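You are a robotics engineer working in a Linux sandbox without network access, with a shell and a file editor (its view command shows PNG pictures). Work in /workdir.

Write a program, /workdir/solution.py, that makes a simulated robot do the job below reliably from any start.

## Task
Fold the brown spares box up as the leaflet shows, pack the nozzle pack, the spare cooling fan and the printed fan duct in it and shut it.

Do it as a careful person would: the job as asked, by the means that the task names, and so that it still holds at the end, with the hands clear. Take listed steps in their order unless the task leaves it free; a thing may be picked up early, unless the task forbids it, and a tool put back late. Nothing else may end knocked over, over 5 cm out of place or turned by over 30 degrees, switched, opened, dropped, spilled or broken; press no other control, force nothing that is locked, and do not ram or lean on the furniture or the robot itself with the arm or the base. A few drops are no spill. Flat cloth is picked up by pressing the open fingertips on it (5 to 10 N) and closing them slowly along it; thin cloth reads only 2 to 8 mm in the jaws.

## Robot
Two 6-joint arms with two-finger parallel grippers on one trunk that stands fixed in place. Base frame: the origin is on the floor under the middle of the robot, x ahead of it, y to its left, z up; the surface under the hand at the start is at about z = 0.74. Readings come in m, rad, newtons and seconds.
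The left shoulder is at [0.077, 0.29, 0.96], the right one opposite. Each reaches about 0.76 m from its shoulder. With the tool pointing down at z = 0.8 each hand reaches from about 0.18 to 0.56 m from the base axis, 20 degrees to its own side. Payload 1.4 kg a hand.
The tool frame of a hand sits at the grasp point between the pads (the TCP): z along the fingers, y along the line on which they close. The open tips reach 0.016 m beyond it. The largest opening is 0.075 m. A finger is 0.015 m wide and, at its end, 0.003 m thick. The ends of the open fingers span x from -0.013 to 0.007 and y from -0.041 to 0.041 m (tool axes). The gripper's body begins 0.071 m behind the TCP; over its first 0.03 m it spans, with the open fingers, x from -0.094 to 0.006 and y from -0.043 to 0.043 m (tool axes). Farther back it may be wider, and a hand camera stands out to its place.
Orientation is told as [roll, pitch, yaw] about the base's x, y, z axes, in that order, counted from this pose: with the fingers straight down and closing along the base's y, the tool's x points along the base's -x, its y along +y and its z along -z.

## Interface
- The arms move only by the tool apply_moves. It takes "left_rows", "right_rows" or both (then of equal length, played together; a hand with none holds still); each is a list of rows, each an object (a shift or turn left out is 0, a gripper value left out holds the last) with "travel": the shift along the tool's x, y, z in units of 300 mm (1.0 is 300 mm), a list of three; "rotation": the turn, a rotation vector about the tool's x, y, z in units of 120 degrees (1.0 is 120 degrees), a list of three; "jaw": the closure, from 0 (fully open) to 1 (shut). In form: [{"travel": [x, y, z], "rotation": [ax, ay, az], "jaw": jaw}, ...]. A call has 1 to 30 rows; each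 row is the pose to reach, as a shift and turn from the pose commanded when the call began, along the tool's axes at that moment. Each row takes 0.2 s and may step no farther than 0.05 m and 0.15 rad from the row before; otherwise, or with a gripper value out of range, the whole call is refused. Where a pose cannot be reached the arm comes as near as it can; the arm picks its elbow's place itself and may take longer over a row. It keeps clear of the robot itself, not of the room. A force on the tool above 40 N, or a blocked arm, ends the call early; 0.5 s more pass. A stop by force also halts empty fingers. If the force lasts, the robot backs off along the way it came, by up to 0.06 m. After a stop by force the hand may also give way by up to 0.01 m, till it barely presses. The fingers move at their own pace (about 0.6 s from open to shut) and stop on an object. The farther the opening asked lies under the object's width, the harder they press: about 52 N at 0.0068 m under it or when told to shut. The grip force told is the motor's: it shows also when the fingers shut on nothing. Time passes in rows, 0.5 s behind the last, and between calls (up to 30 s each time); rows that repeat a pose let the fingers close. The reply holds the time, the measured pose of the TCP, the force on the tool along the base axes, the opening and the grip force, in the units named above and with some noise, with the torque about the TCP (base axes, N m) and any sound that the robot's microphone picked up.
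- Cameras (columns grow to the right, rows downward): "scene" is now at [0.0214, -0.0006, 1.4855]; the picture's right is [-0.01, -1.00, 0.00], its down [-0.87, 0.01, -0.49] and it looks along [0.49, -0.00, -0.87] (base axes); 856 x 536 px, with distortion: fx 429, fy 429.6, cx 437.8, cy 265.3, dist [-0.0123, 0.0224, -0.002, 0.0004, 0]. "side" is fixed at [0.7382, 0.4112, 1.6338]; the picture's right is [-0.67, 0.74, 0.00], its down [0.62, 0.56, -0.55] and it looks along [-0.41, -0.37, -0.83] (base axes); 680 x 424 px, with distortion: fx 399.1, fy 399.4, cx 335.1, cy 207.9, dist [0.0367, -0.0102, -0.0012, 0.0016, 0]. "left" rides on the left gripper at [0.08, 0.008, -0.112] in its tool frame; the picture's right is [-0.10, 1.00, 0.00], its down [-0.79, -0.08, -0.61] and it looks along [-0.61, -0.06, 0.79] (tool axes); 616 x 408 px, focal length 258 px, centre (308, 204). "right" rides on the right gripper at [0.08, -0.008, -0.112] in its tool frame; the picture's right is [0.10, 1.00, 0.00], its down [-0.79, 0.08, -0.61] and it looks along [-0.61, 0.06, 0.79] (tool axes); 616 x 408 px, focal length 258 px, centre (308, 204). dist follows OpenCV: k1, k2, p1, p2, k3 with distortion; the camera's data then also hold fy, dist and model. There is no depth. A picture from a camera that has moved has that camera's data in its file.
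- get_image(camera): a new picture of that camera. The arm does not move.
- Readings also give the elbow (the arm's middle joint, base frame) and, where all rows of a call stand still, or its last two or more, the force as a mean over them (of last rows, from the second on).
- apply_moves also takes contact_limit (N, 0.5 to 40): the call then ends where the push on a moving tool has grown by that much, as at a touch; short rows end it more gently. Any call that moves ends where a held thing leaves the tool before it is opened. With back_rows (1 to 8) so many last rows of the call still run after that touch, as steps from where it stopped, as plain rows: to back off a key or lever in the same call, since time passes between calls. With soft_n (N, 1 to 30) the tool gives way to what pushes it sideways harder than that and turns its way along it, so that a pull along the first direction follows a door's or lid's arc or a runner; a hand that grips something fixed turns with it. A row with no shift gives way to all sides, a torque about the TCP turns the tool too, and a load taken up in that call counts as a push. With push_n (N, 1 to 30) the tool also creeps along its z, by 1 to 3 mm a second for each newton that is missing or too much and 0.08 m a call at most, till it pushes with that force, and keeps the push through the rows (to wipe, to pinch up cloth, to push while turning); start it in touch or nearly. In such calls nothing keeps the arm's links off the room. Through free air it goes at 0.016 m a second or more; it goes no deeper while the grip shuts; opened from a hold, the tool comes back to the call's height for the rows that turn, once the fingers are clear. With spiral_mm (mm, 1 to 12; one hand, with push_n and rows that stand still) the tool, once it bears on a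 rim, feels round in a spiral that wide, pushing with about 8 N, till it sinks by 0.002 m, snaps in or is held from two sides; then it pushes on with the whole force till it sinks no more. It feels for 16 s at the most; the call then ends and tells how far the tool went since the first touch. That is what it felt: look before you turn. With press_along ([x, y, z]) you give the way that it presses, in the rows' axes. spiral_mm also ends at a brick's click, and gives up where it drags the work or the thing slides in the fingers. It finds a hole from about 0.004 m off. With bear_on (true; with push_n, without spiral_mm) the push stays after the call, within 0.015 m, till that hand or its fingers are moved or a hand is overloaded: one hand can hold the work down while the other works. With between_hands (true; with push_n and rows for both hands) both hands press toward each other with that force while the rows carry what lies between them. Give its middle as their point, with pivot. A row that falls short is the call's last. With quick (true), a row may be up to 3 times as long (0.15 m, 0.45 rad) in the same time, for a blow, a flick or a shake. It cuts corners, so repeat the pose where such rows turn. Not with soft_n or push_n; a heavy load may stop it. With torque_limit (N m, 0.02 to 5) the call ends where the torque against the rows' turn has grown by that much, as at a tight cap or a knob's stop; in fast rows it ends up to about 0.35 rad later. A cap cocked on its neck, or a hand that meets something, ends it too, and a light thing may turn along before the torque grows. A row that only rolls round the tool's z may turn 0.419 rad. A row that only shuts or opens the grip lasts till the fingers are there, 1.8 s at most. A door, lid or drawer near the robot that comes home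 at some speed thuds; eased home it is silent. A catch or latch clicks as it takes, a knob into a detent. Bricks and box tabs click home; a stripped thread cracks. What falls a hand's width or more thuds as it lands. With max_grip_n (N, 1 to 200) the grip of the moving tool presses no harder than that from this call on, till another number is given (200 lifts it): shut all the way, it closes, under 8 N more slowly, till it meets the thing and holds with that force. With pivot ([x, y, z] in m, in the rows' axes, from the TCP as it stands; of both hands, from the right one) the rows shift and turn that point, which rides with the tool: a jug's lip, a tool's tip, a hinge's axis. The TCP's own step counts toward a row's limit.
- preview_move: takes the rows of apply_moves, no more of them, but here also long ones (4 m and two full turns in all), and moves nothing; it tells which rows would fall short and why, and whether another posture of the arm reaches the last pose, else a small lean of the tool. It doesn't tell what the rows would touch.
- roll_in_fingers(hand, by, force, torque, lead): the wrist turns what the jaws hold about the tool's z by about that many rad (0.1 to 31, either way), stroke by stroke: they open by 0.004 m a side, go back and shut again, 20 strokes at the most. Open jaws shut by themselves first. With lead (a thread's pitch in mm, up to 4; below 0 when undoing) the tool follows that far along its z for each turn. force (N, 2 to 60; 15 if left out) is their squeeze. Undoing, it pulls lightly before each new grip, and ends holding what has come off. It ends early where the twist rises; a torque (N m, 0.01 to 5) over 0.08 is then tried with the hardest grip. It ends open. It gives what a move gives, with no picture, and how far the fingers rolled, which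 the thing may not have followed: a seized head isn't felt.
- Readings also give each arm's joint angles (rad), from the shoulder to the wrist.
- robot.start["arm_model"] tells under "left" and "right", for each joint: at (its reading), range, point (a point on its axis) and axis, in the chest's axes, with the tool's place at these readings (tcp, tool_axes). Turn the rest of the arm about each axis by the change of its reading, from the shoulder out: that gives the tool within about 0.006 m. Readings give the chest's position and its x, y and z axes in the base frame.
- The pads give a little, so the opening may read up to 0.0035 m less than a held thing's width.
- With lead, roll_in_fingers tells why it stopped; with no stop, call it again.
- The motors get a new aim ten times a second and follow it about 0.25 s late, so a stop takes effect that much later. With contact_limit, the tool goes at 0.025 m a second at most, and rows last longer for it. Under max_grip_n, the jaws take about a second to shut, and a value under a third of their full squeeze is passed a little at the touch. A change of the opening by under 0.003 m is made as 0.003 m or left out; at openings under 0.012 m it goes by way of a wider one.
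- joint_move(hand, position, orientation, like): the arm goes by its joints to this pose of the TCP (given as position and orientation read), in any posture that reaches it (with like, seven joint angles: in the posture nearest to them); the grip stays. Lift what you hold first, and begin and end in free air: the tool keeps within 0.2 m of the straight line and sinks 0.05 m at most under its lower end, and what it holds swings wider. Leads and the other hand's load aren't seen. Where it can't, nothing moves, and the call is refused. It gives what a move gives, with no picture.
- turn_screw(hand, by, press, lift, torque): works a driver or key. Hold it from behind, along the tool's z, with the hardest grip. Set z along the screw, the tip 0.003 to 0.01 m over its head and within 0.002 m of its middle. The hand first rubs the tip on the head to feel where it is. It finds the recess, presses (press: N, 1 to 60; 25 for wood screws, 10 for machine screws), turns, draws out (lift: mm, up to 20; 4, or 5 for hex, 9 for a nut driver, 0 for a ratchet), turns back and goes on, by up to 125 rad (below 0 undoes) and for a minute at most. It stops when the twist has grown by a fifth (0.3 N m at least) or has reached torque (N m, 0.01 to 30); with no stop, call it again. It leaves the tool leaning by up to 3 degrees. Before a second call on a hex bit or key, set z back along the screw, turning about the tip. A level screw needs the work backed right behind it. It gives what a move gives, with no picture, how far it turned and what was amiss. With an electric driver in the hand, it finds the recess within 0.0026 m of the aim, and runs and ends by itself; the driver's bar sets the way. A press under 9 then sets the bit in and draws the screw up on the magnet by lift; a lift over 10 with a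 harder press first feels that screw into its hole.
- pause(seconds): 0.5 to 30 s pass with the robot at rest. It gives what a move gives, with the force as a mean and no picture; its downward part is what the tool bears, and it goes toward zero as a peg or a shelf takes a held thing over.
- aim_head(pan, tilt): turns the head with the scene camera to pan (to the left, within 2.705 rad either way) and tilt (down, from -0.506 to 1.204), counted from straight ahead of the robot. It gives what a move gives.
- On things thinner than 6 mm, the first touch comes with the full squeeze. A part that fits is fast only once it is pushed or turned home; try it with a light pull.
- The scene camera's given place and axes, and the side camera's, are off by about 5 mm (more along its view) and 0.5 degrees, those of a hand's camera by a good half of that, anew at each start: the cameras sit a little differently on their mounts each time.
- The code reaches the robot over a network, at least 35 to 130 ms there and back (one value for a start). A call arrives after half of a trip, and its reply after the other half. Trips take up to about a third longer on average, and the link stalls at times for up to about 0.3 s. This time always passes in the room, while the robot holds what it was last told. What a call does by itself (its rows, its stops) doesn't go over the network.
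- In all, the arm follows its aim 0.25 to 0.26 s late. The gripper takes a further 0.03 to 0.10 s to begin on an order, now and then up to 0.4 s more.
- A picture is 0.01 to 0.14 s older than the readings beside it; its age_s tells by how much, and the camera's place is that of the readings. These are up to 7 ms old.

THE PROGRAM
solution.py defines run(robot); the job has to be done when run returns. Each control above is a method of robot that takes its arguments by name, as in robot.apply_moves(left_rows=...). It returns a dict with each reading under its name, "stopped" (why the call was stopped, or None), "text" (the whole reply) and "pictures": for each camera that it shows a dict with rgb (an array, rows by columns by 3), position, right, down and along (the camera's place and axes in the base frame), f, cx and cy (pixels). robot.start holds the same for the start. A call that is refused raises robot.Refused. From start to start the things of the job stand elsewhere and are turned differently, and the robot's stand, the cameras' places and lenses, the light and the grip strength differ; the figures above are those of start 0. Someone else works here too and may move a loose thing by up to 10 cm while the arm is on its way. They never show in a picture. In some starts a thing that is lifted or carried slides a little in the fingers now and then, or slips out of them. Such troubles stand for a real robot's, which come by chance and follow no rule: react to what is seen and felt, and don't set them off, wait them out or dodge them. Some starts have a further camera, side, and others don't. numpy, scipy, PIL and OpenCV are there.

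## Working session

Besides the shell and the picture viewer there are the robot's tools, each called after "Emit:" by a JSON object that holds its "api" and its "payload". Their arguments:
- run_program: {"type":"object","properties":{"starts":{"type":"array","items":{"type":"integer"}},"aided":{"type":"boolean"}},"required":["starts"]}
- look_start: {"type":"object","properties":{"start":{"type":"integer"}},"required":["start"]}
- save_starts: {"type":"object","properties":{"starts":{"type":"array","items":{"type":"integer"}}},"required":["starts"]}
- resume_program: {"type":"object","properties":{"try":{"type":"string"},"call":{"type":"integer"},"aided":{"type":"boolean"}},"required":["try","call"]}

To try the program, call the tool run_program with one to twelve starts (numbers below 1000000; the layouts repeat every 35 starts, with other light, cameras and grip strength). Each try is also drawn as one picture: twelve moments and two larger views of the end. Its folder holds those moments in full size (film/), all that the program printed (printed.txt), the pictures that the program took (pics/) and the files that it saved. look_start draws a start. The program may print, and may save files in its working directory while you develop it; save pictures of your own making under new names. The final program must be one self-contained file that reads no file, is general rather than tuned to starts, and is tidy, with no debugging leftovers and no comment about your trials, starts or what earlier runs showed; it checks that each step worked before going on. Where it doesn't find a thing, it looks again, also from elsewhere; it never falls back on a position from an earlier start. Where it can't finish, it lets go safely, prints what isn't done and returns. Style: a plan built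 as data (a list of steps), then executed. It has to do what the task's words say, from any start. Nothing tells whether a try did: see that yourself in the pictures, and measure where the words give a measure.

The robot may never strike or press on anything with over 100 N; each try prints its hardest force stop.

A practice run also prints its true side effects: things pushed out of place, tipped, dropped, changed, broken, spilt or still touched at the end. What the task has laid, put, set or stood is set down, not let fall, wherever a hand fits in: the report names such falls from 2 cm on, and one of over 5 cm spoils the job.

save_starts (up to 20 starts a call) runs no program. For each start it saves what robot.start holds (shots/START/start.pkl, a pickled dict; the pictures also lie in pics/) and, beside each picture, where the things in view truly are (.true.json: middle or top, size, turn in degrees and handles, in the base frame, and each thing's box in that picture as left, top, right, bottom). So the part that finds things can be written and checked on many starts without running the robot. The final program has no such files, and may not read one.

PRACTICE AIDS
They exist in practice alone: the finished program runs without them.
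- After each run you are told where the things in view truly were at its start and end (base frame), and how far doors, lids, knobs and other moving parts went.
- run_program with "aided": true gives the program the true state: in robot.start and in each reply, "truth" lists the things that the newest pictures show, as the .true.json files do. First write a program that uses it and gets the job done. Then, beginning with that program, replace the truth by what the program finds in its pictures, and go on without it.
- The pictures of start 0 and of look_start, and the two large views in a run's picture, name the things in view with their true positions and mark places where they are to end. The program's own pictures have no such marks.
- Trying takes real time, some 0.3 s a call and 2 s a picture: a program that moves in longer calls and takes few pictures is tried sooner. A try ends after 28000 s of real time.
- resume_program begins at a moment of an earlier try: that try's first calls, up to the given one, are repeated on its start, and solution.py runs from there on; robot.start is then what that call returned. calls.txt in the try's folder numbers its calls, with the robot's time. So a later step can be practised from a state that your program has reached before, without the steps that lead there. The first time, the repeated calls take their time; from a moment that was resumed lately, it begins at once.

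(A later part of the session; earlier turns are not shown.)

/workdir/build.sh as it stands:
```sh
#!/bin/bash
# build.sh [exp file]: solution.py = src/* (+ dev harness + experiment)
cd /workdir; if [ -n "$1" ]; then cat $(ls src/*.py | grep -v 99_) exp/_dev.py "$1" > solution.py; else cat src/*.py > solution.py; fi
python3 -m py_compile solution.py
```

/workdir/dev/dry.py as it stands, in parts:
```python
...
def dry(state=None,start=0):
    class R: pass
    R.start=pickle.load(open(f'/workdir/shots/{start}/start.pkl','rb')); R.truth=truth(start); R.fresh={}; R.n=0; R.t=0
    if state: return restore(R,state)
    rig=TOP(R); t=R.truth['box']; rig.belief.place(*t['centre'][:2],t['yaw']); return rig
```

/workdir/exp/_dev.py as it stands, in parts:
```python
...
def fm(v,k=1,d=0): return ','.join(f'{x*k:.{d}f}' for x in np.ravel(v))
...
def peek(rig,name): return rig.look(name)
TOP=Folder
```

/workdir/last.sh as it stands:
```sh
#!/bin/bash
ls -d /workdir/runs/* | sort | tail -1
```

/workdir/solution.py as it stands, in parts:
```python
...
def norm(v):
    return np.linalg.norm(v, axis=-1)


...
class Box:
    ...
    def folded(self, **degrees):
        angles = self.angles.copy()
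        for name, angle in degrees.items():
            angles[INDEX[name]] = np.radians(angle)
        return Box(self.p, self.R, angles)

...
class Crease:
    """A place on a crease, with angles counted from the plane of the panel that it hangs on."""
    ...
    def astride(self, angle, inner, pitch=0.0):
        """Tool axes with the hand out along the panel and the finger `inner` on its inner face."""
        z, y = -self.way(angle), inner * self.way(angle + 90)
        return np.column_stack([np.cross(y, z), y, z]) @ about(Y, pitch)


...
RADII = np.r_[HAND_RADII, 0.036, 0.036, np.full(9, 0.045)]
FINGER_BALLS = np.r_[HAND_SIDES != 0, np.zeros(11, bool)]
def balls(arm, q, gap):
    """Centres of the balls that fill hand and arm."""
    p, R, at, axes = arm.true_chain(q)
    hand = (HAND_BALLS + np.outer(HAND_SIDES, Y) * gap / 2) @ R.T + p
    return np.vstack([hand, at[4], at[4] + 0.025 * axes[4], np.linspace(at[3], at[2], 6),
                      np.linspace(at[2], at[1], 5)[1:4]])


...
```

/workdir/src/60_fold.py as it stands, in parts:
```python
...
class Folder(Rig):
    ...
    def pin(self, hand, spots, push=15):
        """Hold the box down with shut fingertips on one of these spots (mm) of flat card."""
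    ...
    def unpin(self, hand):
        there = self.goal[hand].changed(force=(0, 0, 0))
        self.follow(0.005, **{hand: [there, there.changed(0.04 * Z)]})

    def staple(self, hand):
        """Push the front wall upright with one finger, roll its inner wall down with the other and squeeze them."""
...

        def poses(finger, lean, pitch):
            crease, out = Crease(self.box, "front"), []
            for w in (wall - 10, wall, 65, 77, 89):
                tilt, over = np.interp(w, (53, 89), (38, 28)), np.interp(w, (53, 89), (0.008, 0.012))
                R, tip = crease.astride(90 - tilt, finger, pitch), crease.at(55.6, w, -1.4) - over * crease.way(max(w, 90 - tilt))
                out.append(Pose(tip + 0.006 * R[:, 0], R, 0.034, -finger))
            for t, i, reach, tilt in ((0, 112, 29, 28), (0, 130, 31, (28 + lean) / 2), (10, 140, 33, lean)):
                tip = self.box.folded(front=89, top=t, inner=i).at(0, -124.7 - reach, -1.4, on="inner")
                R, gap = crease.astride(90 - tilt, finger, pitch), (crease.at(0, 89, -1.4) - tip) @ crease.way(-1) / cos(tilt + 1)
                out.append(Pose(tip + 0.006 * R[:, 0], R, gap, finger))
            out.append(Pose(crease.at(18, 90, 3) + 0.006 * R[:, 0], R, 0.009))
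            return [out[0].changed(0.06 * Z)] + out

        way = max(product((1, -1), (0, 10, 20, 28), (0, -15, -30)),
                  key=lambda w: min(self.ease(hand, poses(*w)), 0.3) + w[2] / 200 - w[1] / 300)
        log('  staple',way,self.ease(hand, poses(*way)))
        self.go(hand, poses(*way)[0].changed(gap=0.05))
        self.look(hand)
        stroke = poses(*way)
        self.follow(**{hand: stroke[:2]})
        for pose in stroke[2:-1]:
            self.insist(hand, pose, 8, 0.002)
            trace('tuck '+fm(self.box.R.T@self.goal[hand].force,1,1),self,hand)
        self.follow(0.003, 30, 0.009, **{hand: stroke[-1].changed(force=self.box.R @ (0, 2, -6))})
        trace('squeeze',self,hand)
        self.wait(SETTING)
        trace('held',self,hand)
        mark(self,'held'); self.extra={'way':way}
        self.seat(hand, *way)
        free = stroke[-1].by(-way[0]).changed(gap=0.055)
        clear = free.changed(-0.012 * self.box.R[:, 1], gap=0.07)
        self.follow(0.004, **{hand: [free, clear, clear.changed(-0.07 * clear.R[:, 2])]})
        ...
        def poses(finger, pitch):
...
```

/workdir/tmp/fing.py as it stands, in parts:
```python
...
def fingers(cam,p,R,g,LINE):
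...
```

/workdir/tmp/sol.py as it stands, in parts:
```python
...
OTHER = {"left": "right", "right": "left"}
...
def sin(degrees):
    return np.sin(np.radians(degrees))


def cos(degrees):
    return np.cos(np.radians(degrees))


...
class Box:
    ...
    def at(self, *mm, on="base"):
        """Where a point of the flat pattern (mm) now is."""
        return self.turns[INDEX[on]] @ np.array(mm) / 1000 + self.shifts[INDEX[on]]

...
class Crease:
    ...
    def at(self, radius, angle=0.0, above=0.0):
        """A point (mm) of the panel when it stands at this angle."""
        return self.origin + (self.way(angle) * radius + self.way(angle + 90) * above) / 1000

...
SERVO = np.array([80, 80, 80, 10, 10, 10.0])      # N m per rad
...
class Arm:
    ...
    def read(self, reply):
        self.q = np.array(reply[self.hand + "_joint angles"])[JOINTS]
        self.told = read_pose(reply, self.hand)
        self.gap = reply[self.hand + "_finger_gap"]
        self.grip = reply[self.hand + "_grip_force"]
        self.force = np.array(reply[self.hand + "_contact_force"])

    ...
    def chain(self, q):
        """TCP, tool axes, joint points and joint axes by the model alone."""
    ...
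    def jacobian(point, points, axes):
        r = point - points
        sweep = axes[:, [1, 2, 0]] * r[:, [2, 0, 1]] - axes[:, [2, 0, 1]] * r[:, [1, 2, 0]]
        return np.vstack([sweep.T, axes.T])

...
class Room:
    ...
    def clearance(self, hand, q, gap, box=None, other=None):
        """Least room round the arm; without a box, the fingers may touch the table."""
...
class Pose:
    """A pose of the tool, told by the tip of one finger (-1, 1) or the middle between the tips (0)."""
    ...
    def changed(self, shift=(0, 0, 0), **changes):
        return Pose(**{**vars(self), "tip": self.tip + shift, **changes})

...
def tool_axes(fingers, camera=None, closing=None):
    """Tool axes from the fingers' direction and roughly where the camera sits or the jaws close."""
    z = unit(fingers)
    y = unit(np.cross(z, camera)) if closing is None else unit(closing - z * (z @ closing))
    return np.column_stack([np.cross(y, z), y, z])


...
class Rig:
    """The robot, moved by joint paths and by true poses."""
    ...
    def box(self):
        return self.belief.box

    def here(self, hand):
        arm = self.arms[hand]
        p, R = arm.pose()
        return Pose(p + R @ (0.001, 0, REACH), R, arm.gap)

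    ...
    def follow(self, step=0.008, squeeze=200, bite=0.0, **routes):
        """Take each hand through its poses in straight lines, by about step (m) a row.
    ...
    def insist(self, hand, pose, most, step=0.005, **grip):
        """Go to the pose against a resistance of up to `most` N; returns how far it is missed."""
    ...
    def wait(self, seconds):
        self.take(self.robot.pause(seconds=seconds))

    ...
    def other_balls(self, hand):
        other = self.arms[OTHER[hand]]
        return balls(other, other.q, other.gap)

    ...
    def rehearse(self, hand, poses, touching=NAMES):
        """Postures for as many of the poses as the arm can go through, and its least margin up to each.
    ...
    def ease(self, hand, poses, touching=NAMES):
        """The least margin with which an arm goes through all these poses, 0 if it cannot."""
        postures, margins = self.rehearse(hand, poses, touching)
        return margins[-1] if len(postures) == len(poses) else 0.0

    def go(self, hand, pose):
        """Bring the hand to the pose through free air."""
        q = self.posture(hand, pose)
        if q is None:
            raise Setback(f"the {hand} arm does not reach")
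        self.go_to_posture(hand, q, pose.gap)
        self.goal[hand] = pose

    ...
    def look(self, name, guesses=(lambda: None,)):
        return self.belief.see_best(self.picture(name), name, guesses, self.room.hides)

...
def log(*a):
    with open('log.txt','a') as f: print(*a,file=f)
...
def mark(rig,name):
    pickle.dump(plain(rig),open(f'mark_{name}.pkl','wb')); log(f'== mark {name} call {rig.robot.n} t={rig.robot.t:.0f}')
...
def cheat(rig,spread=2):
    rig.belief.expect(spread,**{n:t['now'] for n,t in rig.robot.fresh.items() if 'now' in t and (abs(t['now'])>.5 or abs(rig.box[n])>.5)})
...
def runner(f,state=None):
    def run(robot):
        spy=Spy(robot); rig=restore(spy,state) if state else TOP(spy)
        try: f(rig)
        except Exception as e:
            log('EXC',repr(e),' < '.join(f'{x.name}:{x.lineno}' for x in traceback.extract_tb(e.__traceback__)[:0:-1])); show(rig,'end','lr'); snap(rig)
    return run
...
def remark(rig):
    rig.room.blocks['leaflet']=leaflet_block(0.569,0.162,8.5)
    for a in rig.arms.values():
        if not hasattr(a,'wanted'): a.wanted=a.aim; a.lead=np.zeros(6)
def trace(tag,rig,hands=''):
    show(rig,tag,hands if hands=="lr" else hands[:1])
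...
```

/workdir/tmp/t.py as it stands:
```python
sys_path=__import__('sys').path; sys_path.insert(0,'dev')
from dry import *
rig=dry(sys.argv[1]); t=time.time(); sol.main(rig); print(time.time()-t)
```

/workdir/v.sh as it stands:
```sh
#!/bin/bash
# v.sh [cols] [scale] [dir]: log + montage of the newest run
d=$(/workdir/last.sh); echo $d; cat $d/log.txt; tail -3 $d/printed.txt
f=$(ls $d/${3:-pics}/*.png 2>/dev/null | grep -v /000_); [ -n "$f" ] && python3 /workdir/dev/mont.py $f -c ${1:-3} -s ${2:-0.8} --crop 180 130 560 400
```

```bash
cd /workdir && ./v.sh | cut -c1-240
```

```text
/workdir/runs/044_start0
217 lean 20 50 3 3 l:-4,103,3 e -2,1,1 dR 0,0,0 F -1,-0,11 g0/36 | r:-6,-68,16 e -0,2,-6 dR -1,-1,0 F 4,2,2 g17/41 | box -1,1,3 y-0 t2 inner=125 front=90 top=40 back=-7 fearL=90 fearR=90 bearL=91 bearR=91 lid=5 sideL=88 sideR=88
218 lean 35 50 3 3 l:-2,104,2 e 0,3,1 dR 0,-0,0 F -0,1,6 g0/36 | r:-6,-69,15 e -0,1,-7 dR -1,-1,-1 F 2,0,1 g26/7 | box -0,0,1 y-0 t1 top=25 back=-3 lid=2
219 lean 52 50 3 3 l:-0,103,2 e 2,2,1 dR 0,-0,0 F -0,0,7 g0/36 | r:-7,-71,15 e -1,-0,-7 dR -2,-1,-1 F -0,-1,3 g32/15 | box -0,0,2 y-1 t2 front=87 top=20 inner=116 back=-6 lid=4
220 lean 52 70 3 10 l:-0,103,2 e 2,2,1 dR 0,-0,0 F 1,1,7 g0/36 | r:-8,-69,16 e -2,2,-6 dR -2,-1,-0 F 1,-1,10 g32/20 | box -0,0,2 y-1 t2 
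221 lean 52 90 3 18 l:-0,104,2 e 2,2,1 dR 0,-0,0 F -0,1,9 g0/36 | r:-11,-69,15 e -5,1,-7 dR -2,-1,-0 F 3,1,18 g32/30 | box -0,0,3 y-1 t2 
222 lean 52 90 3 26 l:-0,104,2 e 2,2,1 dR 0,-0,0 F 0,0,9 g0/36 | r:-9,-71,12 e -3,-1,-10 dR -2,-0,-0 F 2,3,25 g31/29 | box -0,-1,3 y-1 t2 
223 held r:-13,-70,11 e -7,1,-11 dR -2,-0,0 F 1,0,27 g31/28 | box -0,-1,3 y-1 t2 top=26 inner=114 sideL=89 sideR=89
== mark ridge call 223 t=675
224 roll 42 90 4 26 r:-10,-70,18 e -4,1,-4 dR -1,-0,0 F -2,-3,24 g26/21 | box -0,0,2 y-1 t1 top=30 inner=117 back=-4 lid=3
225 roll 32 90 5 26 r:-10,-68,18 e -4,2,-4 dR -1,-0,0 F 1,-1,26 g22/26 | box -0,0,2 y-1 t1 front=89 inner=125
226 roll 22 90 6 26 r:-8,-67,19 e -2,3,-3 dR -0,-1,-0 F -1,-7,26 g17/21 | box -0,0,2 y-1 t1 inner=130 top=33
227 roll 12 90 6 26 r:-9,-68,19 e -3,2,-3 dR -0,-0,-0 F 1,-3,24 g13/19 | box -0,0,1 y-1 t1 inner=127 top=43 back=-2
228 roll 0 90 4 26 r:-10,-68,17 e -4,3,-5 dR 0,-0,-0 F 1,-2,25 g8/24 | box 1,1,1 y-1 t0 inner=121 top=58 back=-1 lid=0
230 off r:-7,-95,90 e -1,0,-1 dR -0,-0,1 F -7,-7,-1 g70/0 | box 1,1,1 y-1 t0 inner=89 top=27 front=53 fearL=86 fearR=87
    look 231 right 188/416 1.3,-0.2,0.7 fearL=90/86 front=90/53 top=41/27 inner=125/89
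```

```bash
cd /workdir
python3 - <<'E'
s=open('src/60_fold.py').read()
a=s.index("        self.follow(0.003, 30, 0.009, **{hand: stroke[-1].changed(force")
s=s[:a]+'''        self.unpin(OTHER[hand])
        self.follow(0.003, bite=0.009, **{hand: stroke[-1]})
        self.wait(3)
        trace('squeeze',self,hand)
        loose = stroke[-1].changed(-0.004 * Z, gap=0.014)
        self.follow(0.002, **{hand: [self.here(hand).changed(gap=0.014), loose]})
        trace('loose',self,hand)
        mark(self,'loose')

    def press_ridge(self, hand):
        """Press the top of the roll down with the slanted edge of the shut fingers."""
        other = self.other_balls(hand)

        def pose(along, heading, lean):
            toward = self.box.R @ (cos(heading), sin(heading), 0)
            R = tool_axes(-Z * cos(lean) - toward * sin(lean), camera=-toward)
            return Pose(self.box.at(along, -63.5, 54) + R @ (0.006 + 0.93 * 0.009, 0, 0.009), R, 0.0)

        def worth(way):
            postures, margins = self.rehearse(hand, [pose(*way)], ("front", "top", "inner", "fearL", "fearR"))
            if not postures:
                return -1
            room = self.room.clearance(hand, postures[0], 0.0, other=other)
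            log('   ',way,round(margins[0],2),round(room,3))
            return min(margins[0], 0.3) + 10 * min(room, 0.03)

        way = max(product((-60, -45, 45, 60), range(30, 151, 20), (43,)), key=worth)
        log('  press',way)
        there = pose(*way)
        back = there.changed(0.025 * Z + 0.04 * self.box.R[:, 1])
        self.go(hand, back)
        self.look(hand)
        there = pose(*way)
        self.follow(0.004, **{hand: [there.changed(0.012 * Z), there.changed(-0.002 * Z)]})
        trace('touch',self,'lr')
        for push in (8, 16, 22, 28):
            self.follow(0.003, **{hand: there.changed(-0.003 * Z, force=-push * Z, torque=np.cross(there.R @ (-0.0144, 0, -0.009), -push * Z))})
            trace('press %d' % push,self,'lr')
        self.wait(5)
        trace('held',self,'lr')
        mark(self,'pressed')
        self.follow(0.002, 15, 0.009, **{OTHER[hand]: self.goal[OTHER[hand]].changed(gap=0.009)})
        trace('squeezed',self,'lr')
        self.wait(5)
        trace('held',self,'lr')
        self.follow(0.003, **{hand: [there, there.changed(0.012 * Z), back]})
        trace('off',self,'lr')
'''
s=s.replace("min(self.ease(hand, poses(*w)), 0.3) + w[2] / 200 - w[1] / 300)","min(self.ease(hand, poses(*w)), 0.3) + w[2] / 300 - w[1] / 100)")
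open('src/60_fold.py','w').write(s)
E
cat > exp/e6.py <<'E'
def main(rig):
    remark(rig); cheat(rig)
    rig.pin('left',[(0,100),(0,150),(-40,150)],10); trace('pin',rig,'left')
    rig.staple('right'); cheat(rig); rig.press_ridge('left')
    free = rig.goal['right'].changed(gap=0.03,force=(0,0,0),torque=(0,0,0))
    rig.follow(0.004, right=[free, free.changed(-0.07 * free.R[:, 2])]); trace('off',rig,'right'); cheat(rig); rig.look('right'); mark(rig,'roll')
run=runner(main,'039:front')
E
./build.sh exp/e6.py && python3 tmp/t.py 039:front | cut -c1-200
```

```text
  pin ((0, 100), 0, 15, 0) 0.6600447213020073
  staple (1, 0, -15) 0.3771379561516367
    (-60, 30, 43) 0.27 -0.04
    (-60, 50, 43) 0.51 -0.043
    (-60, 70, 43) 0.48 -0.028
    (-60, 90, 43) 0.3 -0.016
    (-45, 30, 43) 0.21 -0.043
    (-45, 50, 43) 0.5 -0.043
    (-45, 70, 43) 0.55 -0.035
    (-45, 90, 43) 0.38 -0.03
    (45, 50, 43) 0.14 -0.026
    (45, 70, 43) 0.23 -0.03
    (45, 90, 43) 0.38 -0.034
    (60, 70, 43) 0.19 -0.016
    (60, 90, 43) 0.3 -0.021
  press (-60, 90, 43)
1.5810980796813965
```

```bash
cd /workdir && cat dev/dry.py | head -40; cat tmp/t.py; cat > tmp/s1.py <<'E'
import sys; sys.path.insert(0,'/workdir'); sys.path.insert(0,'/workdir/dev')
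from dry import *
from solution import *
rig=dry('039:front'); remark(rig)
rig.belief.box=rig.box.folded(front=90,top=56,inner=123)
box=rig.box; crease=Crease(box,'front'); out=[]
names=['f']*int(FINGER_BALLS.sum())+['body']*12+['motor']*2+['cam']*3+['wrist']*2+['fore']*6+['upper']*3
R_=[]
for along,lean,pitch in product((-40,-20,0,20,40),(0,10,20),(0,-15,-30,-45)):
    R=crease.astride(90-lean,1,pitch); P=Pose(box.at(along,-66,14),R,0.014)
    ps,m=rig.rehearse('right',[P],('front','top','inner','fearL','fearR'))
    if ps: R_.append(((along,lean,pitch),round(m[0],2),balls(rig.arms['right'],ps[0],0.014)))
L=[]
for along,heading,lean in product((-70,-50,50,70),range(10,171,20),(43,0)):
    toward=box.R@(cos(heading),sin(heading),0); R=tool_axes(-Z*cos(lean)-toward*sin(lean),camera=-toward)
    P=Pose(box.at(along,-63.5,54)+R@(0.006+0.93*0.009,0,0.009)*(lean>0),R,0.0)
    ps,m=rig.rehearse('left',[P],('front','top','inner','fearL','fearR'))
    if ps: L.append(((along,heading,lean),round(m[0],2),balls(rig.arms['left'],ps[0],0)))
for (a,ma,A),(b,mb,B) in product(R_,L):
    d=norm(A[:,None]-B)-RADII[:,None]-RADII; i,j=np.unravel_index(d.argmin(),d.shape)
    out.append((round(d.min()*1000),a,ma,b,mb,names[i],names[j]))
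out.sort(reverse=True)
for lean in (0,10,20):
    for o in [o for o in out if o[1][1]==lean and o[2]>.2 and o[4]>.2][:7]: print(*o)
E
python3 tmp/s1.py
```

```text
"""dry run: kinematics only. usage: from dry import *; rig=dry('028:R') or dry(start=5)"""
import sys,pickle,json,glob,shutil,os,time
shutil.copy('/workdir/solution.py','/workdir/tmp/sol.py'); sys.path.insert(0,'/workdir/tmp')
import sol
from sol import *
def _play(self,paths,**k):
    for h,p in paths.items():
        a=self.arms[h]; a.rows(self.paced(h,p)); a.q=a.wanted.copy(); a.aim=a.q.copy(); a.gap=max(p[-1][1],0.002); a.told=a.chain(a.q)[:2]
Rig.play=_play; Rig.look=lambda s,n,g=(lambda:None,):(g[0](),None); Rig.wait=lambda s,t:None
sol.cheat=lambda *a:None; sol.log=lambda *a:print(*a); sol.trace=lambda *a:None; sol.snap=lambda *a:None; sol.mark=lambda *a:None; sol.show=lambda *a:None
def truth(s):
    T={}
    for f in glob.glob(f'/workdir/shots/{s}/pics/*.true.json'):
        d=json.load(open(f))
        for t in (d if isinstance(d,list) else d.get('things',d)):
            n=TRUTH.get(t['name'].replace('brown spares box','').strip())
            if n: T[n]=t
    return T
def dry(state=None,start=0):
    class R: pass
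    R.start=pickle.load(open(f'/workdir/shots/{start}/start.pkl','rb')); R.truth=truth(start); R.fresh={}; R.n=0; R.t=0
    if state: return restore(R,state)
    rig=TOP(R); t=R.truth['box']; rig.belief.place(*t['centre'][:2],t['yaw']); return rig
sys_path=__import__('sys').path; sys_path.insert(0,'dev')
from dry import *
rig=dry(sys.argv[1]); t=time.time(); sol.main(rig); print(time.time()-t)
56 (-20, 0, -45) 0.45 (50, 70, 43) 0.21 f f
51 (-20, 0, -45) 0.45 (70, 90, 43) 0.23 body body
49 (-20, 0, -45) 0.45 (70, 70, 0) 0.39 body body
44 (-40, 0, -30) 0.48 (50, 70, 43) 0.21 body body
43 (-20, 0, -45) 0.45 (70, 90, 0) 0.23 body body
39 (-40, 0, -30) 0.48 (70, 90, 43) 0.23 body body
36 (0, 0, -45) 0.65 (50, 70, 43) 0.21 f f
79 (-40, 10, -45) 0.22 (70, 90, 43) 0.23 f body
77 (-40, 10, -45) 0.22 (50, 70, 43) 0.21 f f
69 (-40, 10, -45) 0.22 (70, 70, 0) 0.39 body body
63 (-20, 10, -45) 0.49 (70, 90, 43) 0.23 body body
63 (-40, 10, -45) 0.22 (70, 90, 0) 0.23 body body
63 (-40, 10, -45) 0.22 (50, 90, 43) 0.34 body body
57 (-20, 10, -45) 0.49 (50, 70, 43) 0.21 f f
89 (-40, 20, -45) 0.23 (70, 90, 43) 0.23 f body
77 (-40, 20, -45) 0.23 (50, 70, 43) 0.21 f f
74 (-40, 20, -45) 0.23 (70, 70, 0) 0.39 body cam
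73 (-20, 20, -45) 0.5 (70, 90, 43) 0.23 f f
73 (-40, 20, -45) 0.23 (50, 90, 43) 0.34 f f
69 (-40, 20, -30) 0.5 (70, 90, 43) 0.23 body body
67 (-40, 20, -45) 0.23 (70, 90, 0) 0.23 body body
```

```bash
cd /workdir && python3 - <<'E'
s=open('src/60_fold.py').read()
s=s.replace('''        def poses(finger, lean, pitch):
            crease, out = Crease(self.box, "front"), []''','''        def poses(finger, lean, pitch):
            crease, out = Crease(self.box, "front", -15), []''')
s=s.replace("Pose(tip + 0.006 * R[:, 0], R, 0.034, -finger)","Pose(tip, R, 0.034, -finger)")
s=s.replace('''at(0, -124.7 - reach, -1.4, on="inner")
                R, gap''','''at(-15, -124.7 - reach, -1.4, on="inner")
                R, gap''')
s=s.replace("Pose(tip + 0.006 * R[:, 0], R, gap, finger)","Pose(tip, R, gap, finger)")
s=s.replace("Pose(crease.at(18, 90, 3) + 0.006 * R[:, 0], R, 0.009)","Pose(crease.at(20, 90, 3), R, 0.009)")
s=s.replace("product((1, -1), (0, 10, 20, 28), (0, -15, -30))","product((1, -1), (0, 10, 20), (-45, -35))").replace("+ w[2] / 300 - w[1] / 100)","- w[1] / 100)")
s=s.replace("+ R @ (0.006 + 0.93 * 0.009, 0, 0.009), R, 0.0)","+ R @ (0.0144, 0, 0.009) * (lean > 0), R, 0.0)")
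s=s.replace("product((-60, -45, 45, 60), range(30, 151, 20), (43,))","product((70, 55), range(50, 131, 20), (0,))")
s=s.replace(", torque=np.cross(there.R @ (-0.0144, 0, -0.009), -push * Z))})",")})")
s=s.replace("            log('   ',way,round(margins[0],2),round(room,3))\n","")
s=s.replace("log('  press',way)","log('  press',way,worth(way))")
open('src/60_fold.py','w').write(s)
E
./build.sh exp/e6.py && python3 tmp/t.py 039:front | cut -c1-200
```

```text
  pin ((0, 100), 0, 15, 0) 0.6600447213020073
  staple (1, 0, -45) 0.639575693144617
  press (70, 70, 0) 0.5850042135554092
0.6898758411407471
```

Emit:
{"api": "resume_program", "payload": {"try": "039_start0", "call": 188, "aided": true}}

```text
start 0: the program ran to its end; ended at 639 s after 24 calls; force stops 0; side effects: spares box front is still touched; spares box inner is still touched; picture: runs/045_start0/film.png
truly, at the start (base frame, m): brown spares box middle [0.389, 0.134, 0.741], turned -5.0 degrees; nozzle pack middle [0.34, -0.228, 0.758], turned 111.0 degrees; brown spares box inside top [0.389, 0.136, 0.743], turned -5.0 degrees; spare cooling fan middle [0.499, -0.167, 0.759], turned 111.0 degrees; printed fan duct middle [0.42, -0.198, 0.759], turned 111.0 degrees; spares order board middle [0.424, -0.196, 0.744], turned 111.0 degrees; brown spares box left side middle [0.278, 0.144, 0.741], turned to -0.0 degrees (shut 90.0, open 0.0); brown spares box left front ear middle [0.27, 0.049, 0.741], turned to -0.0 degrees (shut 90.0, open 0.0); brown spares box left back ear middle [0.286, 0.237, 0.741], turned to 0.0 degrees (shut 90.0, open 0.0); brown spares box front wall middle [0.381, 0.041, 0.741], turned to -0.0 degrees (shut 90.0, open 0.0); brown spares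 box back wall middle [0.397, 0.228, 0.741], turned to -0.0 degrees (shut 90.0, open 0.0); brown spares box inner wall middle [0.376, -0.014, 0.741], turned to 0.0 degrees (shut 90.0, open 0.0); brown spares box wall top middle [0.379, 0.013, 0.741], turned to -0.0 degrees (shut 90.0, open 0.0); brown spares box left lid wing middle [0.305, 0.327, 0.741], turned to 0.0 degrees (shut 90.0, open 0.0); brown spares box right side middle [0.5, 0.125, 0.741], turned to -0.0 degrees (shut 90.0, open 0.0); brown spares box lid middle [0.404, 0.316, 0.741], turned to -0.0 degrees (shut 90.0, open 0.0)
truly, at the end (base frame, m): brown spares box middle [0.388, 0.169, 0.742], turned -6.0 degrees; nozzle pack middle [0.34, -0.228, 0.758], turned 111.0 degrees; brown spares box inside top [0.388, 0.17, 0.743], turned -6.0 degrees; spare cooling fan middle [0.499, -0.167, 0.759], turned 111.0 degrees; printed fan duct middle [0.42, -0.198, 0.759], turned 111.0 degrees; brown spares box back wall middle [0.397, 0.262, 0.741], turned to -0.0 degrees (shut 90.0, open 0.0); brown spares box wall top middle [0.381, 0.1, 0.794], turned to 8.5 degrees (shut 90.0, open 0.0); brown spares box inner wall middle [0.383, 0.118, 0.781], turned to 125.0 degrees (shut 90.0, open 0.0); brown spares box front wall middle [0.381, 0.1, 0.766], turned to 90.0 degrees (shut 90.0, open 0.0); brown spares box left front ear middle [0.322, 0.109, 0.769], turned to 89.6 degrees (shut 90.0, open 0.0); brown spares box left back ear middle [0.334, 0.24, 0.768], turned to 91.0 degrees (shut 90.0, open 0.0); brown spares box right back ear middle [0.455, 0.227, 0.768], turned to 90.8 degrees (shut 90.0, open 0.0); brown spares box lid middle [0.406, 0.35, 0.742], turned to 0.0 degrees (shut 90.0, open 0.0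); brown spares box right front ear middle [0.441, 0.097, 0.769], turned to 89.6 degrees (shut 90.0, open 0.0); brown spares box left side middle [0.3, 0.178, 0.766], turned to 84.9 degrees (shut 90.0, open 0.0); brown spares box left lid wing middle [0.307, 0.363, 0.742], turned to 0.0 degrees (shut 90.0, open 0.0)
truly, parts that move: brown spares box left side turns from 90 (shut) to 0 (open) degrees: -0 at the start, -0 to 84.9 on the way, 84.9 at the end; brown spares box left front ear turns from 90 (shut) to 0 (open) degrees: -0 at the start, -0 to 92.9 on the way, 89.6 at the end; brown spares box left back ear turns from 90 (shut) to 0 (open) degrees: 0 at the start, 0 to 91 on the way, 91 at the end; brown spares box front wall turns from 90 (shut) to 0 (open) degrees: -0 at the start, -0 to 90.8 on the way, 90 at the end; brown spares box back wall turns from 90 (shut) to 0 (open) degrees: -0 at the start, -0 to 0.3 on the way, -0 at the end; brown spares box inner wall turns from 90 (shut) to 0 (open) degrees: 0 at the start, 0 to 125 on the way, 125 at the end; brown spares box wall top turns from 90 (shut) to 0 (open) degrees: -0 at the start, -0 to 10.4 on the way, 8.5 at the end; brown spares box left lid wing turns from 90 (shut) to 0 (open) degrees: 0 at the start, 0 to 0 on the way, 0 at the end
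```

```bash
cd /workdir && ./v.sh | cut -c1-240
```

```text
/workdir/runs/045_start0
  pin ((0, 100), 0, 15, 0) 0.6600447213020073
190 pin l:-1,101,1 e -1,1,-0 dR -0,0,0 F 1,0,13 g0/36 | box 2,-0,-0 y-0 t0 bearL=91 bearR=91 sideL=83 sideR=84 fearL=93 fearR=89
  staple (1, 0, -45) 0.639575693144617
    look 192 right 152/194 -2.5,-0.7,-1.1 
196 tuck -0.4,-0.1,-0.2 r:-15,-98,38 e 0,1,1 dR 0,-0,0 F 1,1,0 g34/0 | box 1,-1,-0 y-0 t0 inner=108 top=2 front=55
199 tuck 0.3,1.0,-1.0 r:-15,-90,41 e -0,-0,-0 dR 0,-0,0 F 1,-3,-1 g34/0 | box 1,-1,1 y-0 t0 inner=105 front=65
203 tuck -0.4,1.3,-0.3 r:-15,-82,43 e 0,-1,-1 dR -0,-0,0 F -0,-3,-1 g34/1 | box 1,-1,1 y-0 t0 inner=102 front=76
205 tuck 0.0,2.1,-1.0 r:-14,-73,43 e 1,-2,-1 dR -0,-0,0 F 0,-4,2 g34/1 | box 1,-1,1 y-0 t0 inner=94 front=90
208 tuck 2.3,5.2,-4.7 r:-15,-42,48 e -0,1,2 dR 0,-1,1 F -3,-4,5 g32/1 | box 1,-1,-0 y-0 t0 inner=111 fearR=93
    >> 211 stopped in row 1 (right hand): the held thing left the tool; the commanded pose is now the measured one
EXC Slipped('a move ended early: stopped in row 1 (right hand): the held thing left the tool; the commanded pose is now the measured one') play:860 < follow:903 < insist:909 < staple:1241 < main:1396
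211 end l:-5,97,5 e -4,-3,3 dR -1,1,0 F 0,1,0 g0/35 | r:-12,-59,36 e 0,0,0 dR 0,0,0 F 1,-0,1 g26/8 | box 2,-2,1 y-0 t0 top=8 inner=125 fearL=90 fearR=90 sideL=85
```

```bash
cd /workdir && python3 - <<'E'
s=open('src/60_fold.py').read()
a=s.index("            for t, i, reach, tilt in ((0, 112")
b=s.index("            return [out[0].changed(0.06 * Z)] + out")
s=s[:a]+'''            for t, i, reach, tilt, gap, inward, down in ((0, 112, 29, 28, 0.035, 2, 2), (0, 128, 33, (28 + lean) / 2, 0.034, 1, 5),
                                                         (20, 132, 36, lean, 0.023, 0, 7)):
                tip = self.box.folded(front=89, top=t, inner=i).at(-15, -124.7 - reach, -1.4, on="inner")
                R = crease.astride(90 - tilt, finger, pitch)
                out.append(Pose(tip, R, gap, finger, self.box.R @ (0, inward, -down)))
            out.append(Pose(crease.at(18, 90, 3), R, 0.008, force=-4 * Z))
'''+s[b:]
a=s.index("        for pose in stroke[2:-1]:")
b=s.index("        loose = stroke[-1]")
s=s[:a]+'''        for pose in stroke[2:-4]:
            self.insist(hand, pose, 4, 0.003)
            trace('wall '+fm(self.box.R.T@self.goal[hand].force,1,1),self,hand)
        self.follow(0.002, **{hand: stroke[-4:-2]})
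        trace('tuck',self,hand)
        self.wait(1)
        self.follow(0.002, **{hand: stroke[-2:]})
        trace('close',self,hand)
        self.follow(0.003, bite=0.009, **{hand: [stroke[-1]] * 3})
        self.wait(3)
        trace('squeeze',self,hand)
        self.unpin(OTHER[hand])
'''+s[b:]
s=s.replace("loose = stroke[-1].changed(-0.004 * Z, gap=0.014)","loose = stroke[-1].changed(-0.004 * Z, gap=0.014, force=(0, 0, 0))")
open('src/60_fold.py','w').write(s)
s=open('exp/_dev.py').read()
s=s.replace("TOP=Folder","""_wait=Rig.wait
def _w(rig,t):
    _wait(rig,t)
    if getattr(rig,'check_aim',0):
        for h,a in rig.arms.items():
            p,R,pts,ax=a.chain(a.q); J=a.jacobian(p,pts,ax); w=np.r_[a.force,rig.robot.reply[h+'_ft_torque']]
            log('   aim',h,fm(a.aim-a.q,1e3),'est',fm(-J.T@w/SERVO,1e3),'tip err',fm((J@(a.aim-a.q+J.T@w/SERVO))[:3],1e3,1))
Rig.wait=_w
TOP=Folder""")
open('exp/_dev.py','w').write(s)
E
sed -i 's/remark(rig); cheat(rig)$/remark(rig); cheat(rig); rig.check_aim=1/' exp/e6.py
./build.sh exp/e6.py && python3 tmp/t.py 039:front | cut -c1-200
```

```text
  pin ((0, 100), 0, 15, 0) 0.6600447213020073
  staple (1, 0, -45) 0.6397439713367943
  press (70, 70, 0) 0.5882668267910365
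0.6693074703216553
```

Emit:
{"api": "resume_program", "payload": {"try": "039_start0", "call": 188, "aided": true}}

```text
start 0: the program ran to its end; ended at 685 s after 38 calls; force stops 0; side effects: spares box front is still touched; spares box inner is still touched; picture: runs/046_start0/film.png
truly, at the start (base frame, m): brown spares box middle [0.389, 0.134, 0.741], turned -5.0 degrees; nozzle pack middle [0.34, -0.228, 0.758], turned 111.0 degrees; brown spares box inside top [0.389, 0.136, 0.743], turned -5.0 degrees; spare cooling fan middle [0.499, -0.167, 0.759], turned 111.0 degrees; printed fan duct middle [0.42, -0.198, 0.759], turned 111.0 degrees; spares order board middle [0.424, -0.196, 0.744], turned 111.0 degrees; brown spares box left side middle [0.278, 0.144, 0.741], turned to -0.0 degrees (shut 90.0, open 0.0); brown spares box left front ear middle [0.27, 0.049, 0.741], turned to -0.0 degrees (shut 90.0, open 0.0); brown spares box left back ear middle [0.286, 0.237, 0.741], turned to 0.0 degrees (shut 90.0, open 0.0); brown spares box front wall middle [0.381, 0.041, 0.741], turned to -0.0 degrees (shut 90.0, open 0.0); brown spares box back wall middle [0.397, 0.228, 0.741], turned to -0.0 degrees (shut 90.0, open 0.0); brown spares box inner wall middle [0.376, -0.014, 0.741], turned to 0.0 degrees (shut 90.0, open 0.0); brown spares box wall top middle [0.379, 0.013, 0.741], turned to -0.0 degrees (shut 90.0, open 0.0); brown spares box left lid wing middle [0.305, 0.327, 0.741], turned to 0.0 degrees (shut 90.0, open 0.0); brown spares box right side middle [0.5, 0.125, 0.741], turned to -0.0 degrees (shut 90.0, open 0.0); brown spares box lid middle [0.404, 0.316, 0.741], turned to -0.0 degrees (shut 90.0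, open 0.0)
truly, at the end (base frame, m): brown spares box middle [0.364, 0.156, 0.752], turned -9.0 degrees; nozzle pack middle [0.34, -0.228, 0.758], turned 111.0 degrees; brown spares box inside top [0.364, 0.158, 0.753], turned -9.0 degrees; spare cooling fan middle [0.499, -0.167, 0.759], turned 111.0 degrees; printed fan duct middle [0.42, -0.198, 0.759], turned 111.0 degrees; brown spares box inner wall middle [0.355, 0.106, 0.79], turned to 100.4 degrees (shut 90.0, open 0.0); brown spares box front wall middle [0.353, 0.088, 0.781], turned to 87.1 degrees (shut 90.0, open 0.0); brown spares box wall top middle [0.353, 0.091, 0.808], turned to 46.0 degrees (shut 90.0, open 0.0); brown spares box left front ear middle [0.296, 0.102, 0.782], turned to 89.3 degrees (shut 90.0, open 0.0); brown spares box right side middle [0.45, 0.143, 0.777], turned to 88.0 degrees (shut 90.0, open 0.0); brown spares box left side middle [0.277, 0.171, 0.777], turned to 88.0 degrees (shut 90.0, open 0.0); brown spares box right front ear middle [0.411, 0.083, 0.782], turned to 89.3 degrees (shut 90.0, open 0.0); brown spares box right back ear middle [0.433, 0.212, 0.773], turned to 90.7 degrees (shut 90.0, open 0.0); brown spares box left back ear middle [0.315, 0.231, 0.773], turned to 90.9 degrees (shut 90.0, open 0.0); brown spares box back wall middle [0.378, 0.248, 0.747], turned to 1.1 degrees (shut 90.0, open 0.0); box leaflet middle [0.668, 0.182, 0.873], turned -81.0 degrees
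truly, parts that move: brown spares box left side turns from 90 (shut) to 0 (open) degrees: -0 at the start, -0 to 88.5 on the way, 88 at the end; brown spares box left front ear turns from 90 (shut) to 0 (open) degrees: -0 at the start, -0 to 99.1 on the way, 89.3 at the end; brown spares box left back ear turns from 90 (shut) to 0 (open) degrees: 0 at the start, 0 to 91 on the way, 90.9 at the end; brown spares box front wall turns from 90 (shut) to 0 (open) degrees: -0 at the start, -0 to 90.6 on the way, 87.1 at the end; brown spares box back wall turns from 90 (shut) to 0 (open) degrees: -0 at the start, -0.9 to 1.1 on the way, 1.1 at the end; brown spares box inner wall turns from 90 (shut) to 0 (open) degrees: 0 at the start, 0 to 124.5 on the way, 100.4 at the end; brown spares box wall top turns from 90 (shut) to 0 (open) degrees: -0 at the start, -0 to 73.2 on the way, 46 at the end; brown spares box left lid wing turns from 90 (shut) to 0 (open) degrees: 0 at the start, 0 to 0 on the way, 0 at the end
```

```bash
cd /workdir && ./v.sh | cut -c1-240
```

```text
/workdir/runs/046_start0
  pin ((0, 100), 0, 15, 0) 0.6600447213020073
190 pin l:-2,99,1 e -2,-1,-1 dR 0,0,-0 F 2,0,12 g0/36 | box 2,-0,-0 y-0 t0 bearL=91 bearR=91 sideL=83 sideR=84 fearL=93 fearR=89
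  staple (1, 0, -45) 0.6397439713367943
    look 192 right 149/197 -5.3,1.5,-0.0 
197 wall 0.1,0.2,-0.9 r:-14,-99,37 e 1,-0,0 dR 0,-0,0 F 1,-0,1 g34/0 | box -2,1,-0 y-0 t0 top=2 inner=111 front=53
200 wall -0.1,0.8,-0.9 r:-14,-91,41 e 1,-1,-0 dR -0,-0,0 F 2,4,-2 g34/1 | box -2,1,-0 y-0 t0 front=60
204 wall -0.1,1.7,-1.0 r:-15,-81,42 e 0,-1,-1 dR -0,-0,0 F 0,-1,-0 g34/1 | box -2,1,1 y-0 t0 inner=103 front=74
206 wall 0.1,2.1,-1.4 r:-15,-73,43 e 0,-2,-0 dR -0,-0,0 F -0,-5,0 g34/1 | box -2,1,1 y-0 t0 inner=97 front=86
207 tuck r:-19,-35,38 e -4,8,1 dR 2,0,1 F 1,1,3 g34/1 | box -2,1,-0 y-0 t0 inner=124 top=6 front=90 fearL=90 sideL=85
   aim left -1,44,19,-57,40,-14 est -1,52,29,-20,46,-11 tip err 14.1,-0.2,2.3
   aim right 1,35,1,85,-16,-4 est 2,22,15,50,-16,-18 tip err -1.7,-3.7,-6.1
209 close r:-18,-62,25 e -3,4,7 dR 1,-1,1 F -4,-6,7 g10/17 | box -2,1,-0 y-0 t0 top=51 sideL=87
   aim left -1,44,19,-57,42,-14 est 2,55,30,-24,33,-3 tip err 14.6,3.5,3.2
   aim right -9,39,6,31,-33,11 est -6,19,12,3,-39,8 tip err -1.9,-8.0,-9.5
211 squeeze r:-18,-63,25 e -3,3,7 dR 0,-0,1 F -1,1,4 g8/44 | box -2,1,-0 y-0 t0 inner=122 top=57
213 loose r:-18,-61,19 e -3,5,5 dR 1,-0,1 F -2,-4,3 g12/4 | box -1,2,1 y1 t0 top=51 sideR=88
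== mark loose call 213 t=649
  press (70, 70, 0) 0.6
    look 215 left 234/271 0.9,-2.4,0.9 
216 touch l:69,-63,55 e -1,0,3 dR -0,0,0 F 0,1,4 g0/35 | r:-16,-62,19 e -3,6,5 dR 1,-0,1 F -1,-0,1 g12/4 | box 1,0,1 y0 t0 
217 press 8 l:68,-65,54 e -2,-1,3 dR -0,0,0 F -6,1,9 g0/36 | r:-16,-61,18 e -2,6,4 dR 1,-0,1 F 1,5,1 g14/1 | box 2,0,1 y-1 t0 inner=120
218 press 16 l:71,-63,55 e 1,0,4 dR -1,-0,0 F 2,-0,18 g0/35 | r:-16,-61,18 e -2,6,4 dR 1,-0,1 F -1,0,1 g14/1 | box 2,0,1 y-1 t0 
219 press 22 l:67,-67,53 e -3,-4,2 dR -0,0,-0 F -0,1,24 g0/36 | r:-16,-61,18 e -2,6,4 dR 1,-0,1 F 1,-1,1 g14/1 | box 2,0,1 y-1 t0 inner=112 top=61
220 press 28 l:66,-64,48 e -4,-1,-3 dR -0,1,0 F 1,0,29 g0/35 | r:-16,-61,18 e -2,6,4 dR 1,-0,1 F 0,-1,1 g13/0 | box 2,0,1 y-1 t0 inner=104 top=69
   aim left 1,147,82,-15,133,-0 est 1,146,86,33,128,-9 tip err 13.0,-4.4,0.9
   aim right -5,13,-4,6,-2,7 est -2,11,7,14,-9,-1 tip err 4.3,3.5,2.6
221 held l:66,-64,48 e -4,-1,-3 dR -0,1,0 F 2,-0,28 g0/36 | r:-16,-61,18 e -2,6,4 dR 1,-0,1 F -0,0,2 g13/0 | box 2,0,1 y-1 t0 
== mark pressed call 221 t=668
222 squeezed l:66,-64,48 e -4,-1,-3 dR -0,1,0 F 1,-0,29 g0/35 | r:-16,-62,18 e -2,6,4 dR 1,-0,1 F 1,1,2 g11/11 | box 1,1,1 y-1 t0 inner=108
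   aim left 1,147,82,-13,133,-0 est -2,143,80,-5,129,-3 tip err 0.6,-1.0,-2.0
   aim right -6,13,-10,17,5,11 est -8,10,15,60,12,-2 tip err 6.3,17.5,7.5
223 held l:66,-64,48 e -4,-1,-3 dR -0,1,0 F -0,-0,28 g0/35 | r:-16,-63,17 e -2,5,3 dR 1,-0,1 F 0,3,1 g9/25 | box 1,1,1 y-1 t0 top=73
224 off l:71,-25,78 e -1,1,-1 dR -0,0,0 F 3,-1,0 g0/36 | r:-16,-64,17 e -2,4,3 dR 0,-0,1 F -0,2,2 g9/25 | box 1,1,1 y-1 t0 
    >> 225 right hand out of reach, approached as far as the arm can: row 15 (row 15: the arm would meet the robot's body; short by 0.005 m and 0.0 rad)
EXC Setback('a move ended early: out of reach') play:860 < follow:903 < main:1412
225 end l:70,-26,77 e -1,-1,-2 dR -0,0,-0 F 1,-0,-2 g0/35 | r:-45,-69,40 e 0,0,0 dR 0,0,0 F 2,2,-2 g30/0 | box -22,-17,11 y-4 t4 inner=100 front=87 top=46
```

```bash
cd /workdir
python3 - <<'E'
s=open('src/60_fold.py').read()
s=s.replace("+ R @ (0.0144, 0, 0.009) * (lean > 0), R, 0.0)",", R, 0.0)")
s=s.replace("product((70, 55), range(50, 131, 20), (0,))","product((70, 55), range(50, 131, 20), (22,))")
s=s.replace("for push in (8, 16, 22, 28):","for push in (12, 22, 28):")
s=s.replace("""        self.wait(5)
        trace('held',self,'lr')
        self.follow(0.003, **{hand: [there,""","""        self.wait(5)
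        trace('held',self,'lr')
        self.follow(0.003, **{hand: there.changed(-0.003 * Z, force=-33 * Z)})
        self.wait(5)
        trace('held 33',self,'lr')
        self.follow(0.003, **{hand: [there,""")
open('src/60_fold.py','w').write(s)
E
cat > exp/e7.py <<'E'
def main(rig):
    remark(rig); cheat(rig)
    rig.press_ridge('left')
    free = rig.goal['right'].changed(gap=0.03,force=(0,0,0),torque=(0,0,0))
    rig.follow(0.004, right=[free,free,free]); trace('open',rig,'right'); rig.follow(right=free.changed(0.07 * Z)); trace('off',rig,'right'); cheat(rig); rig.look('right'); mark(rig,'roll')
run=runner(main,'046:loose')
E
./build.sh exp/e7.py && python3 tmp/t.py 046:loose | cut -c1-200
```

```text
  press (70, 70, 22) 0.6
0.15322303771972656
```

Emit:
{"api": "resume_program", "payload": {"try": "046_start0", "call": 213, "aided": true}}

```text
start 0: the program ran to its end; ended at 690 s after 15 calls; force stops 0; side effects: none; picture: runs/047_start0/film.png
truly, at the start (base frame, m): brown spares box middle [0.389, 0.134, 0.741], turned -5.0 degrees; nozzle pack middle [0.34, -0.228, 0.758], turned 111.0 degrees; brown spares box inside top [0.389, 0.136, 0.743], turned -5.0 degrees; spare cooling fan middle [0.499, -0.167, 0.759], turned 111.0 degrees; printed fan duct middle [0.42, -0.198, 0.759], turned 111.0 degrees; spares order board middle [0.424, -0.196, 0.744], turned 111.0 degrees; brown spares box left side middle [0.278, 0.144, 0.741], turned to -0.0 degrees (shut 90.0, open 0.0); brown spares box left front ear middle [0.27, 0.049, 0.741], turned to -0.0 degrees (shut 90.0, open 0.0); brown spares box left back ear middle [0.286, 0.237, 0.741], turned to 0.0 degrees (shut 90.0, open 0.0); brown spares box front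 wall middle [0.381, 0.041, 0.741], turned to -0.0 degrees (shut 90.0, open 0.0); brown spares box back wall middle [0.397, 0.228, 0.741], turned to -0.0 degrees (shut 90.0, open 0.0); brown spares box inner wall middle [0.376, -0.014, 0.741], turned to 0.0 degrees (shut 90.0, open 0.0); brown spares box wall top middle [0.379, 0.013, 0.741], turned to -0.0 degrees (shut 90.0, open 0.0); brown spares box left lid wing middle [0.305, 0.327, 0.741], turned to 0.0 degrees (shut 90.0, open 0.0); brown spares box right side middle [0.5, 0.125, 0.741], turned to -0.0 degrees (shut 90.0, open 0.0); brown spares box lid middle [0.404, 0.316, 0.741], turned to -0.0 degrees (shut 90.0, open 0.0)
truly, at the end (base frame, m): brown spares box middle [0.386, 0.161, 0.742], turned -6.0 degrees; nozzle pack middle [0.34, -0.228, 0.758], turned 111.0 degrees; brown spares box inside top [0.386, 0.163, 0.743], turned -6.0 degrees; spare cooling fan middle [0.499, -0.167, 0.759], turned 111.0 degrees; printed fan duct middle [0.42, -0.198, 0.759], turned 111.0 degrees; brown spares box inner wall middle [0.379, 0.088, 0.791], turned to 81.6 degrees (shut 90.0, open 0.0); brown spares box wall top middle [0.376, 0.064, 0.785], turned to 36.5 degrees (shut 90.0, open 0.0); brown spares box right side middle [0.473, 0.153, 0.766], turned to 87.2 degrees (shut 90.0, open 0.0); brown spares box left front ear middle [0.321, 0.1, 0.767], turned to 86.5 degrees (shut 90.0, open 0.0); brown spares box front wall middle [0.378, 0.078, 0.761], turned to 54.0 degrees (shut 90.0, open 0.0); brown spares box right front ear middle [0.438, 0.089, 0.767], turned to 86.6 degrees (shut 90.0, open 0.0); brown spares box right back ear middle [0.452, 0.22, 0.767], turned to 90.7 degrees (shut 90.0, open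 0.0); brown spares box left side middle [0.299, 0.17, 0.766], turned to 87.2 degrees (shut 90.0, open 0.0); brown spares box left back ear middle [0.333, 0.232, 0.767], turned to 90.9 degrees (shut 90.0, open 0.0); brown spares box back wall middle [0.395, 0.255, 0.742], turned to 0.2 degrees (shut 90.0, open 0.0); box leaflet middle [0.668, 0.182, 0.873], turned -81.0 degrees
truly, parts that move: brown spares box left side turns from 90 (shut) to 0 (open) degrees: -0 at the start, -0 to 88.5 on the way, 87.2 at the end; brown spares box left front ear turns from 90 (shut) to 0 (open) degrees: -0 at the start, -0 to 99.1 on the way, 86.5 at the end; brown spares box left back ear turns from 90 (shut) to 0 (open) degrees: 0 at the start, 0 to 91 on the way, 90.9 at the end; brown spares box front wall turns from 90 (shut) to 0 (open) degrees: -0 at the start, -0 to 90.6 on the way, 54 at the end; brown spares box back wall turns from 90 (shut) to 0 (open) degrees: -0 at the start, -0.9 to 0.2 on the way, 0.2 at the end; brown spares box inner wall turns from 90 (shut) to 0 (open) degrees: 0 at the start, 0 to 124.5 on the way, 81.6 at the end; brown spares box wall top turns from 90 (shut) to 0 (open) degrees: -0 at the start, -0 to 73.4 on the way, 36.5 at the end; brown spares box left lid wing turns from 90 (shut) to 0 (open) degrees: 0 at the start, 0 to 0 on the way, 0 at the end
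```

```bash
cd /workdir && ./v.sh | cut -c1-240
```

```text
/workdir/runs/047_start0
  press (55, 50, 22) 0.6
    look 215 left 256/287 2.6,-1.0,0.8 
216 touch l:53,-64,54 e -2,-0,2 dR 0,0,-0 F -1,0,1 g0/36 | r:-16,-61,19 e -3,5,5 dR 1,-0,1 F -0,-2,0 g12/4 | box 1,1,1 y0 t0 inner=122 front=90 top=51 fearR=90 sideR=88 sideL=88 bearR=91 bearL=91
217 press 12 l:53,-65,55 e -2,-1,4 dR -0,0,-0 F 0,2,14 g0/36 | r:-16,-61,18 e -2,6,4 dR 1,-0,1 F -1,-1,1 g14/1 | box 2,1,1 y-1 t0 inner=119 top=53
218 press 22 l:52,-64,55 e -3,-0,4 dR -0,1,0 F -1,1,23 g0/36 | r:-15,-61,18 e -2,6,4 dR 1,-0,1 F -1,-0,1 g14/0 | box 2,1,1 y-1 t0 inner=114 top=60
219 press 28 l:50,-67,55 e -5,-4,4 dR -0,1,-0 F -1,1,29 g0/36 | r:-15,-61,18 e -2,6,4 dR 1,-0,1 F -1,-0,2 g13/0 | box 2,1,1 y-1 t0 inner=104 top=70
220 held l:51,-66,55 e -4,-2,4 dR -0,1,0 F -1,-0,30 g0/35 | r:-15,-61,18 e -2,6,4 dR 1,-0,1 F -0,0,1 g14/0 | box 2,1,1 y-1 t0 
== mark pressed call 220 t=666
221 squeezed l:51,-66,55 e -4,-2,4 dR -0,1,0 F -2,2,30 g0/35 | r:-16,-61,18 e -2,6,4 dR 1,-0,1 F 0,-1,1 g12/10 | box 2,1,1 y-1 t0 
222 held l:51,-65,55 e -4,-2,4 dR -0,1,0 F -1,1,29 g0/35 | r:-16,-63,17 e -3,4,3 dR 1,-0,1 F -1,0,1 g9/25 | box 2,1,1 y-1 t0 inner=107 top=73
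224 held 33 l:47,-66,50 e -8,-2,-1 dR -1,2,0 F 0,0,33 g0/36 | r:-16,-63,17 e -3,4,3 dR 1,-0,1 F -1,1,0 g9/25 | box 2,1,1 y-1 t0 
225 off l:57,-26,78 e -0,-1,-1 dR -1,0,0 F -2,0,-1 g0/36 | r:-16,-63,17 e -2,4,3 dR 1,-0,1 F 0,-0,2 g9/24 | box 2,1,1 y-1 t0 
226 open r:-15,-62,18 e -1,5,4 dR 1,-1,1 F 0,1,1 g30/0 | box 1,-4,1 y0 t0 inner=105 front=88 top=49
227 off r:-16,-65,83 e -2,1,-1 dR 0,-0,1 F 0,1,-1 g30/0 | box -0,-9,1 y-1 t0 inner=82 top=36 front=54 fearR=87
    look 228 right 160/289 -1.0,1.6,1.2 
== mark roll call 228 t=690
```

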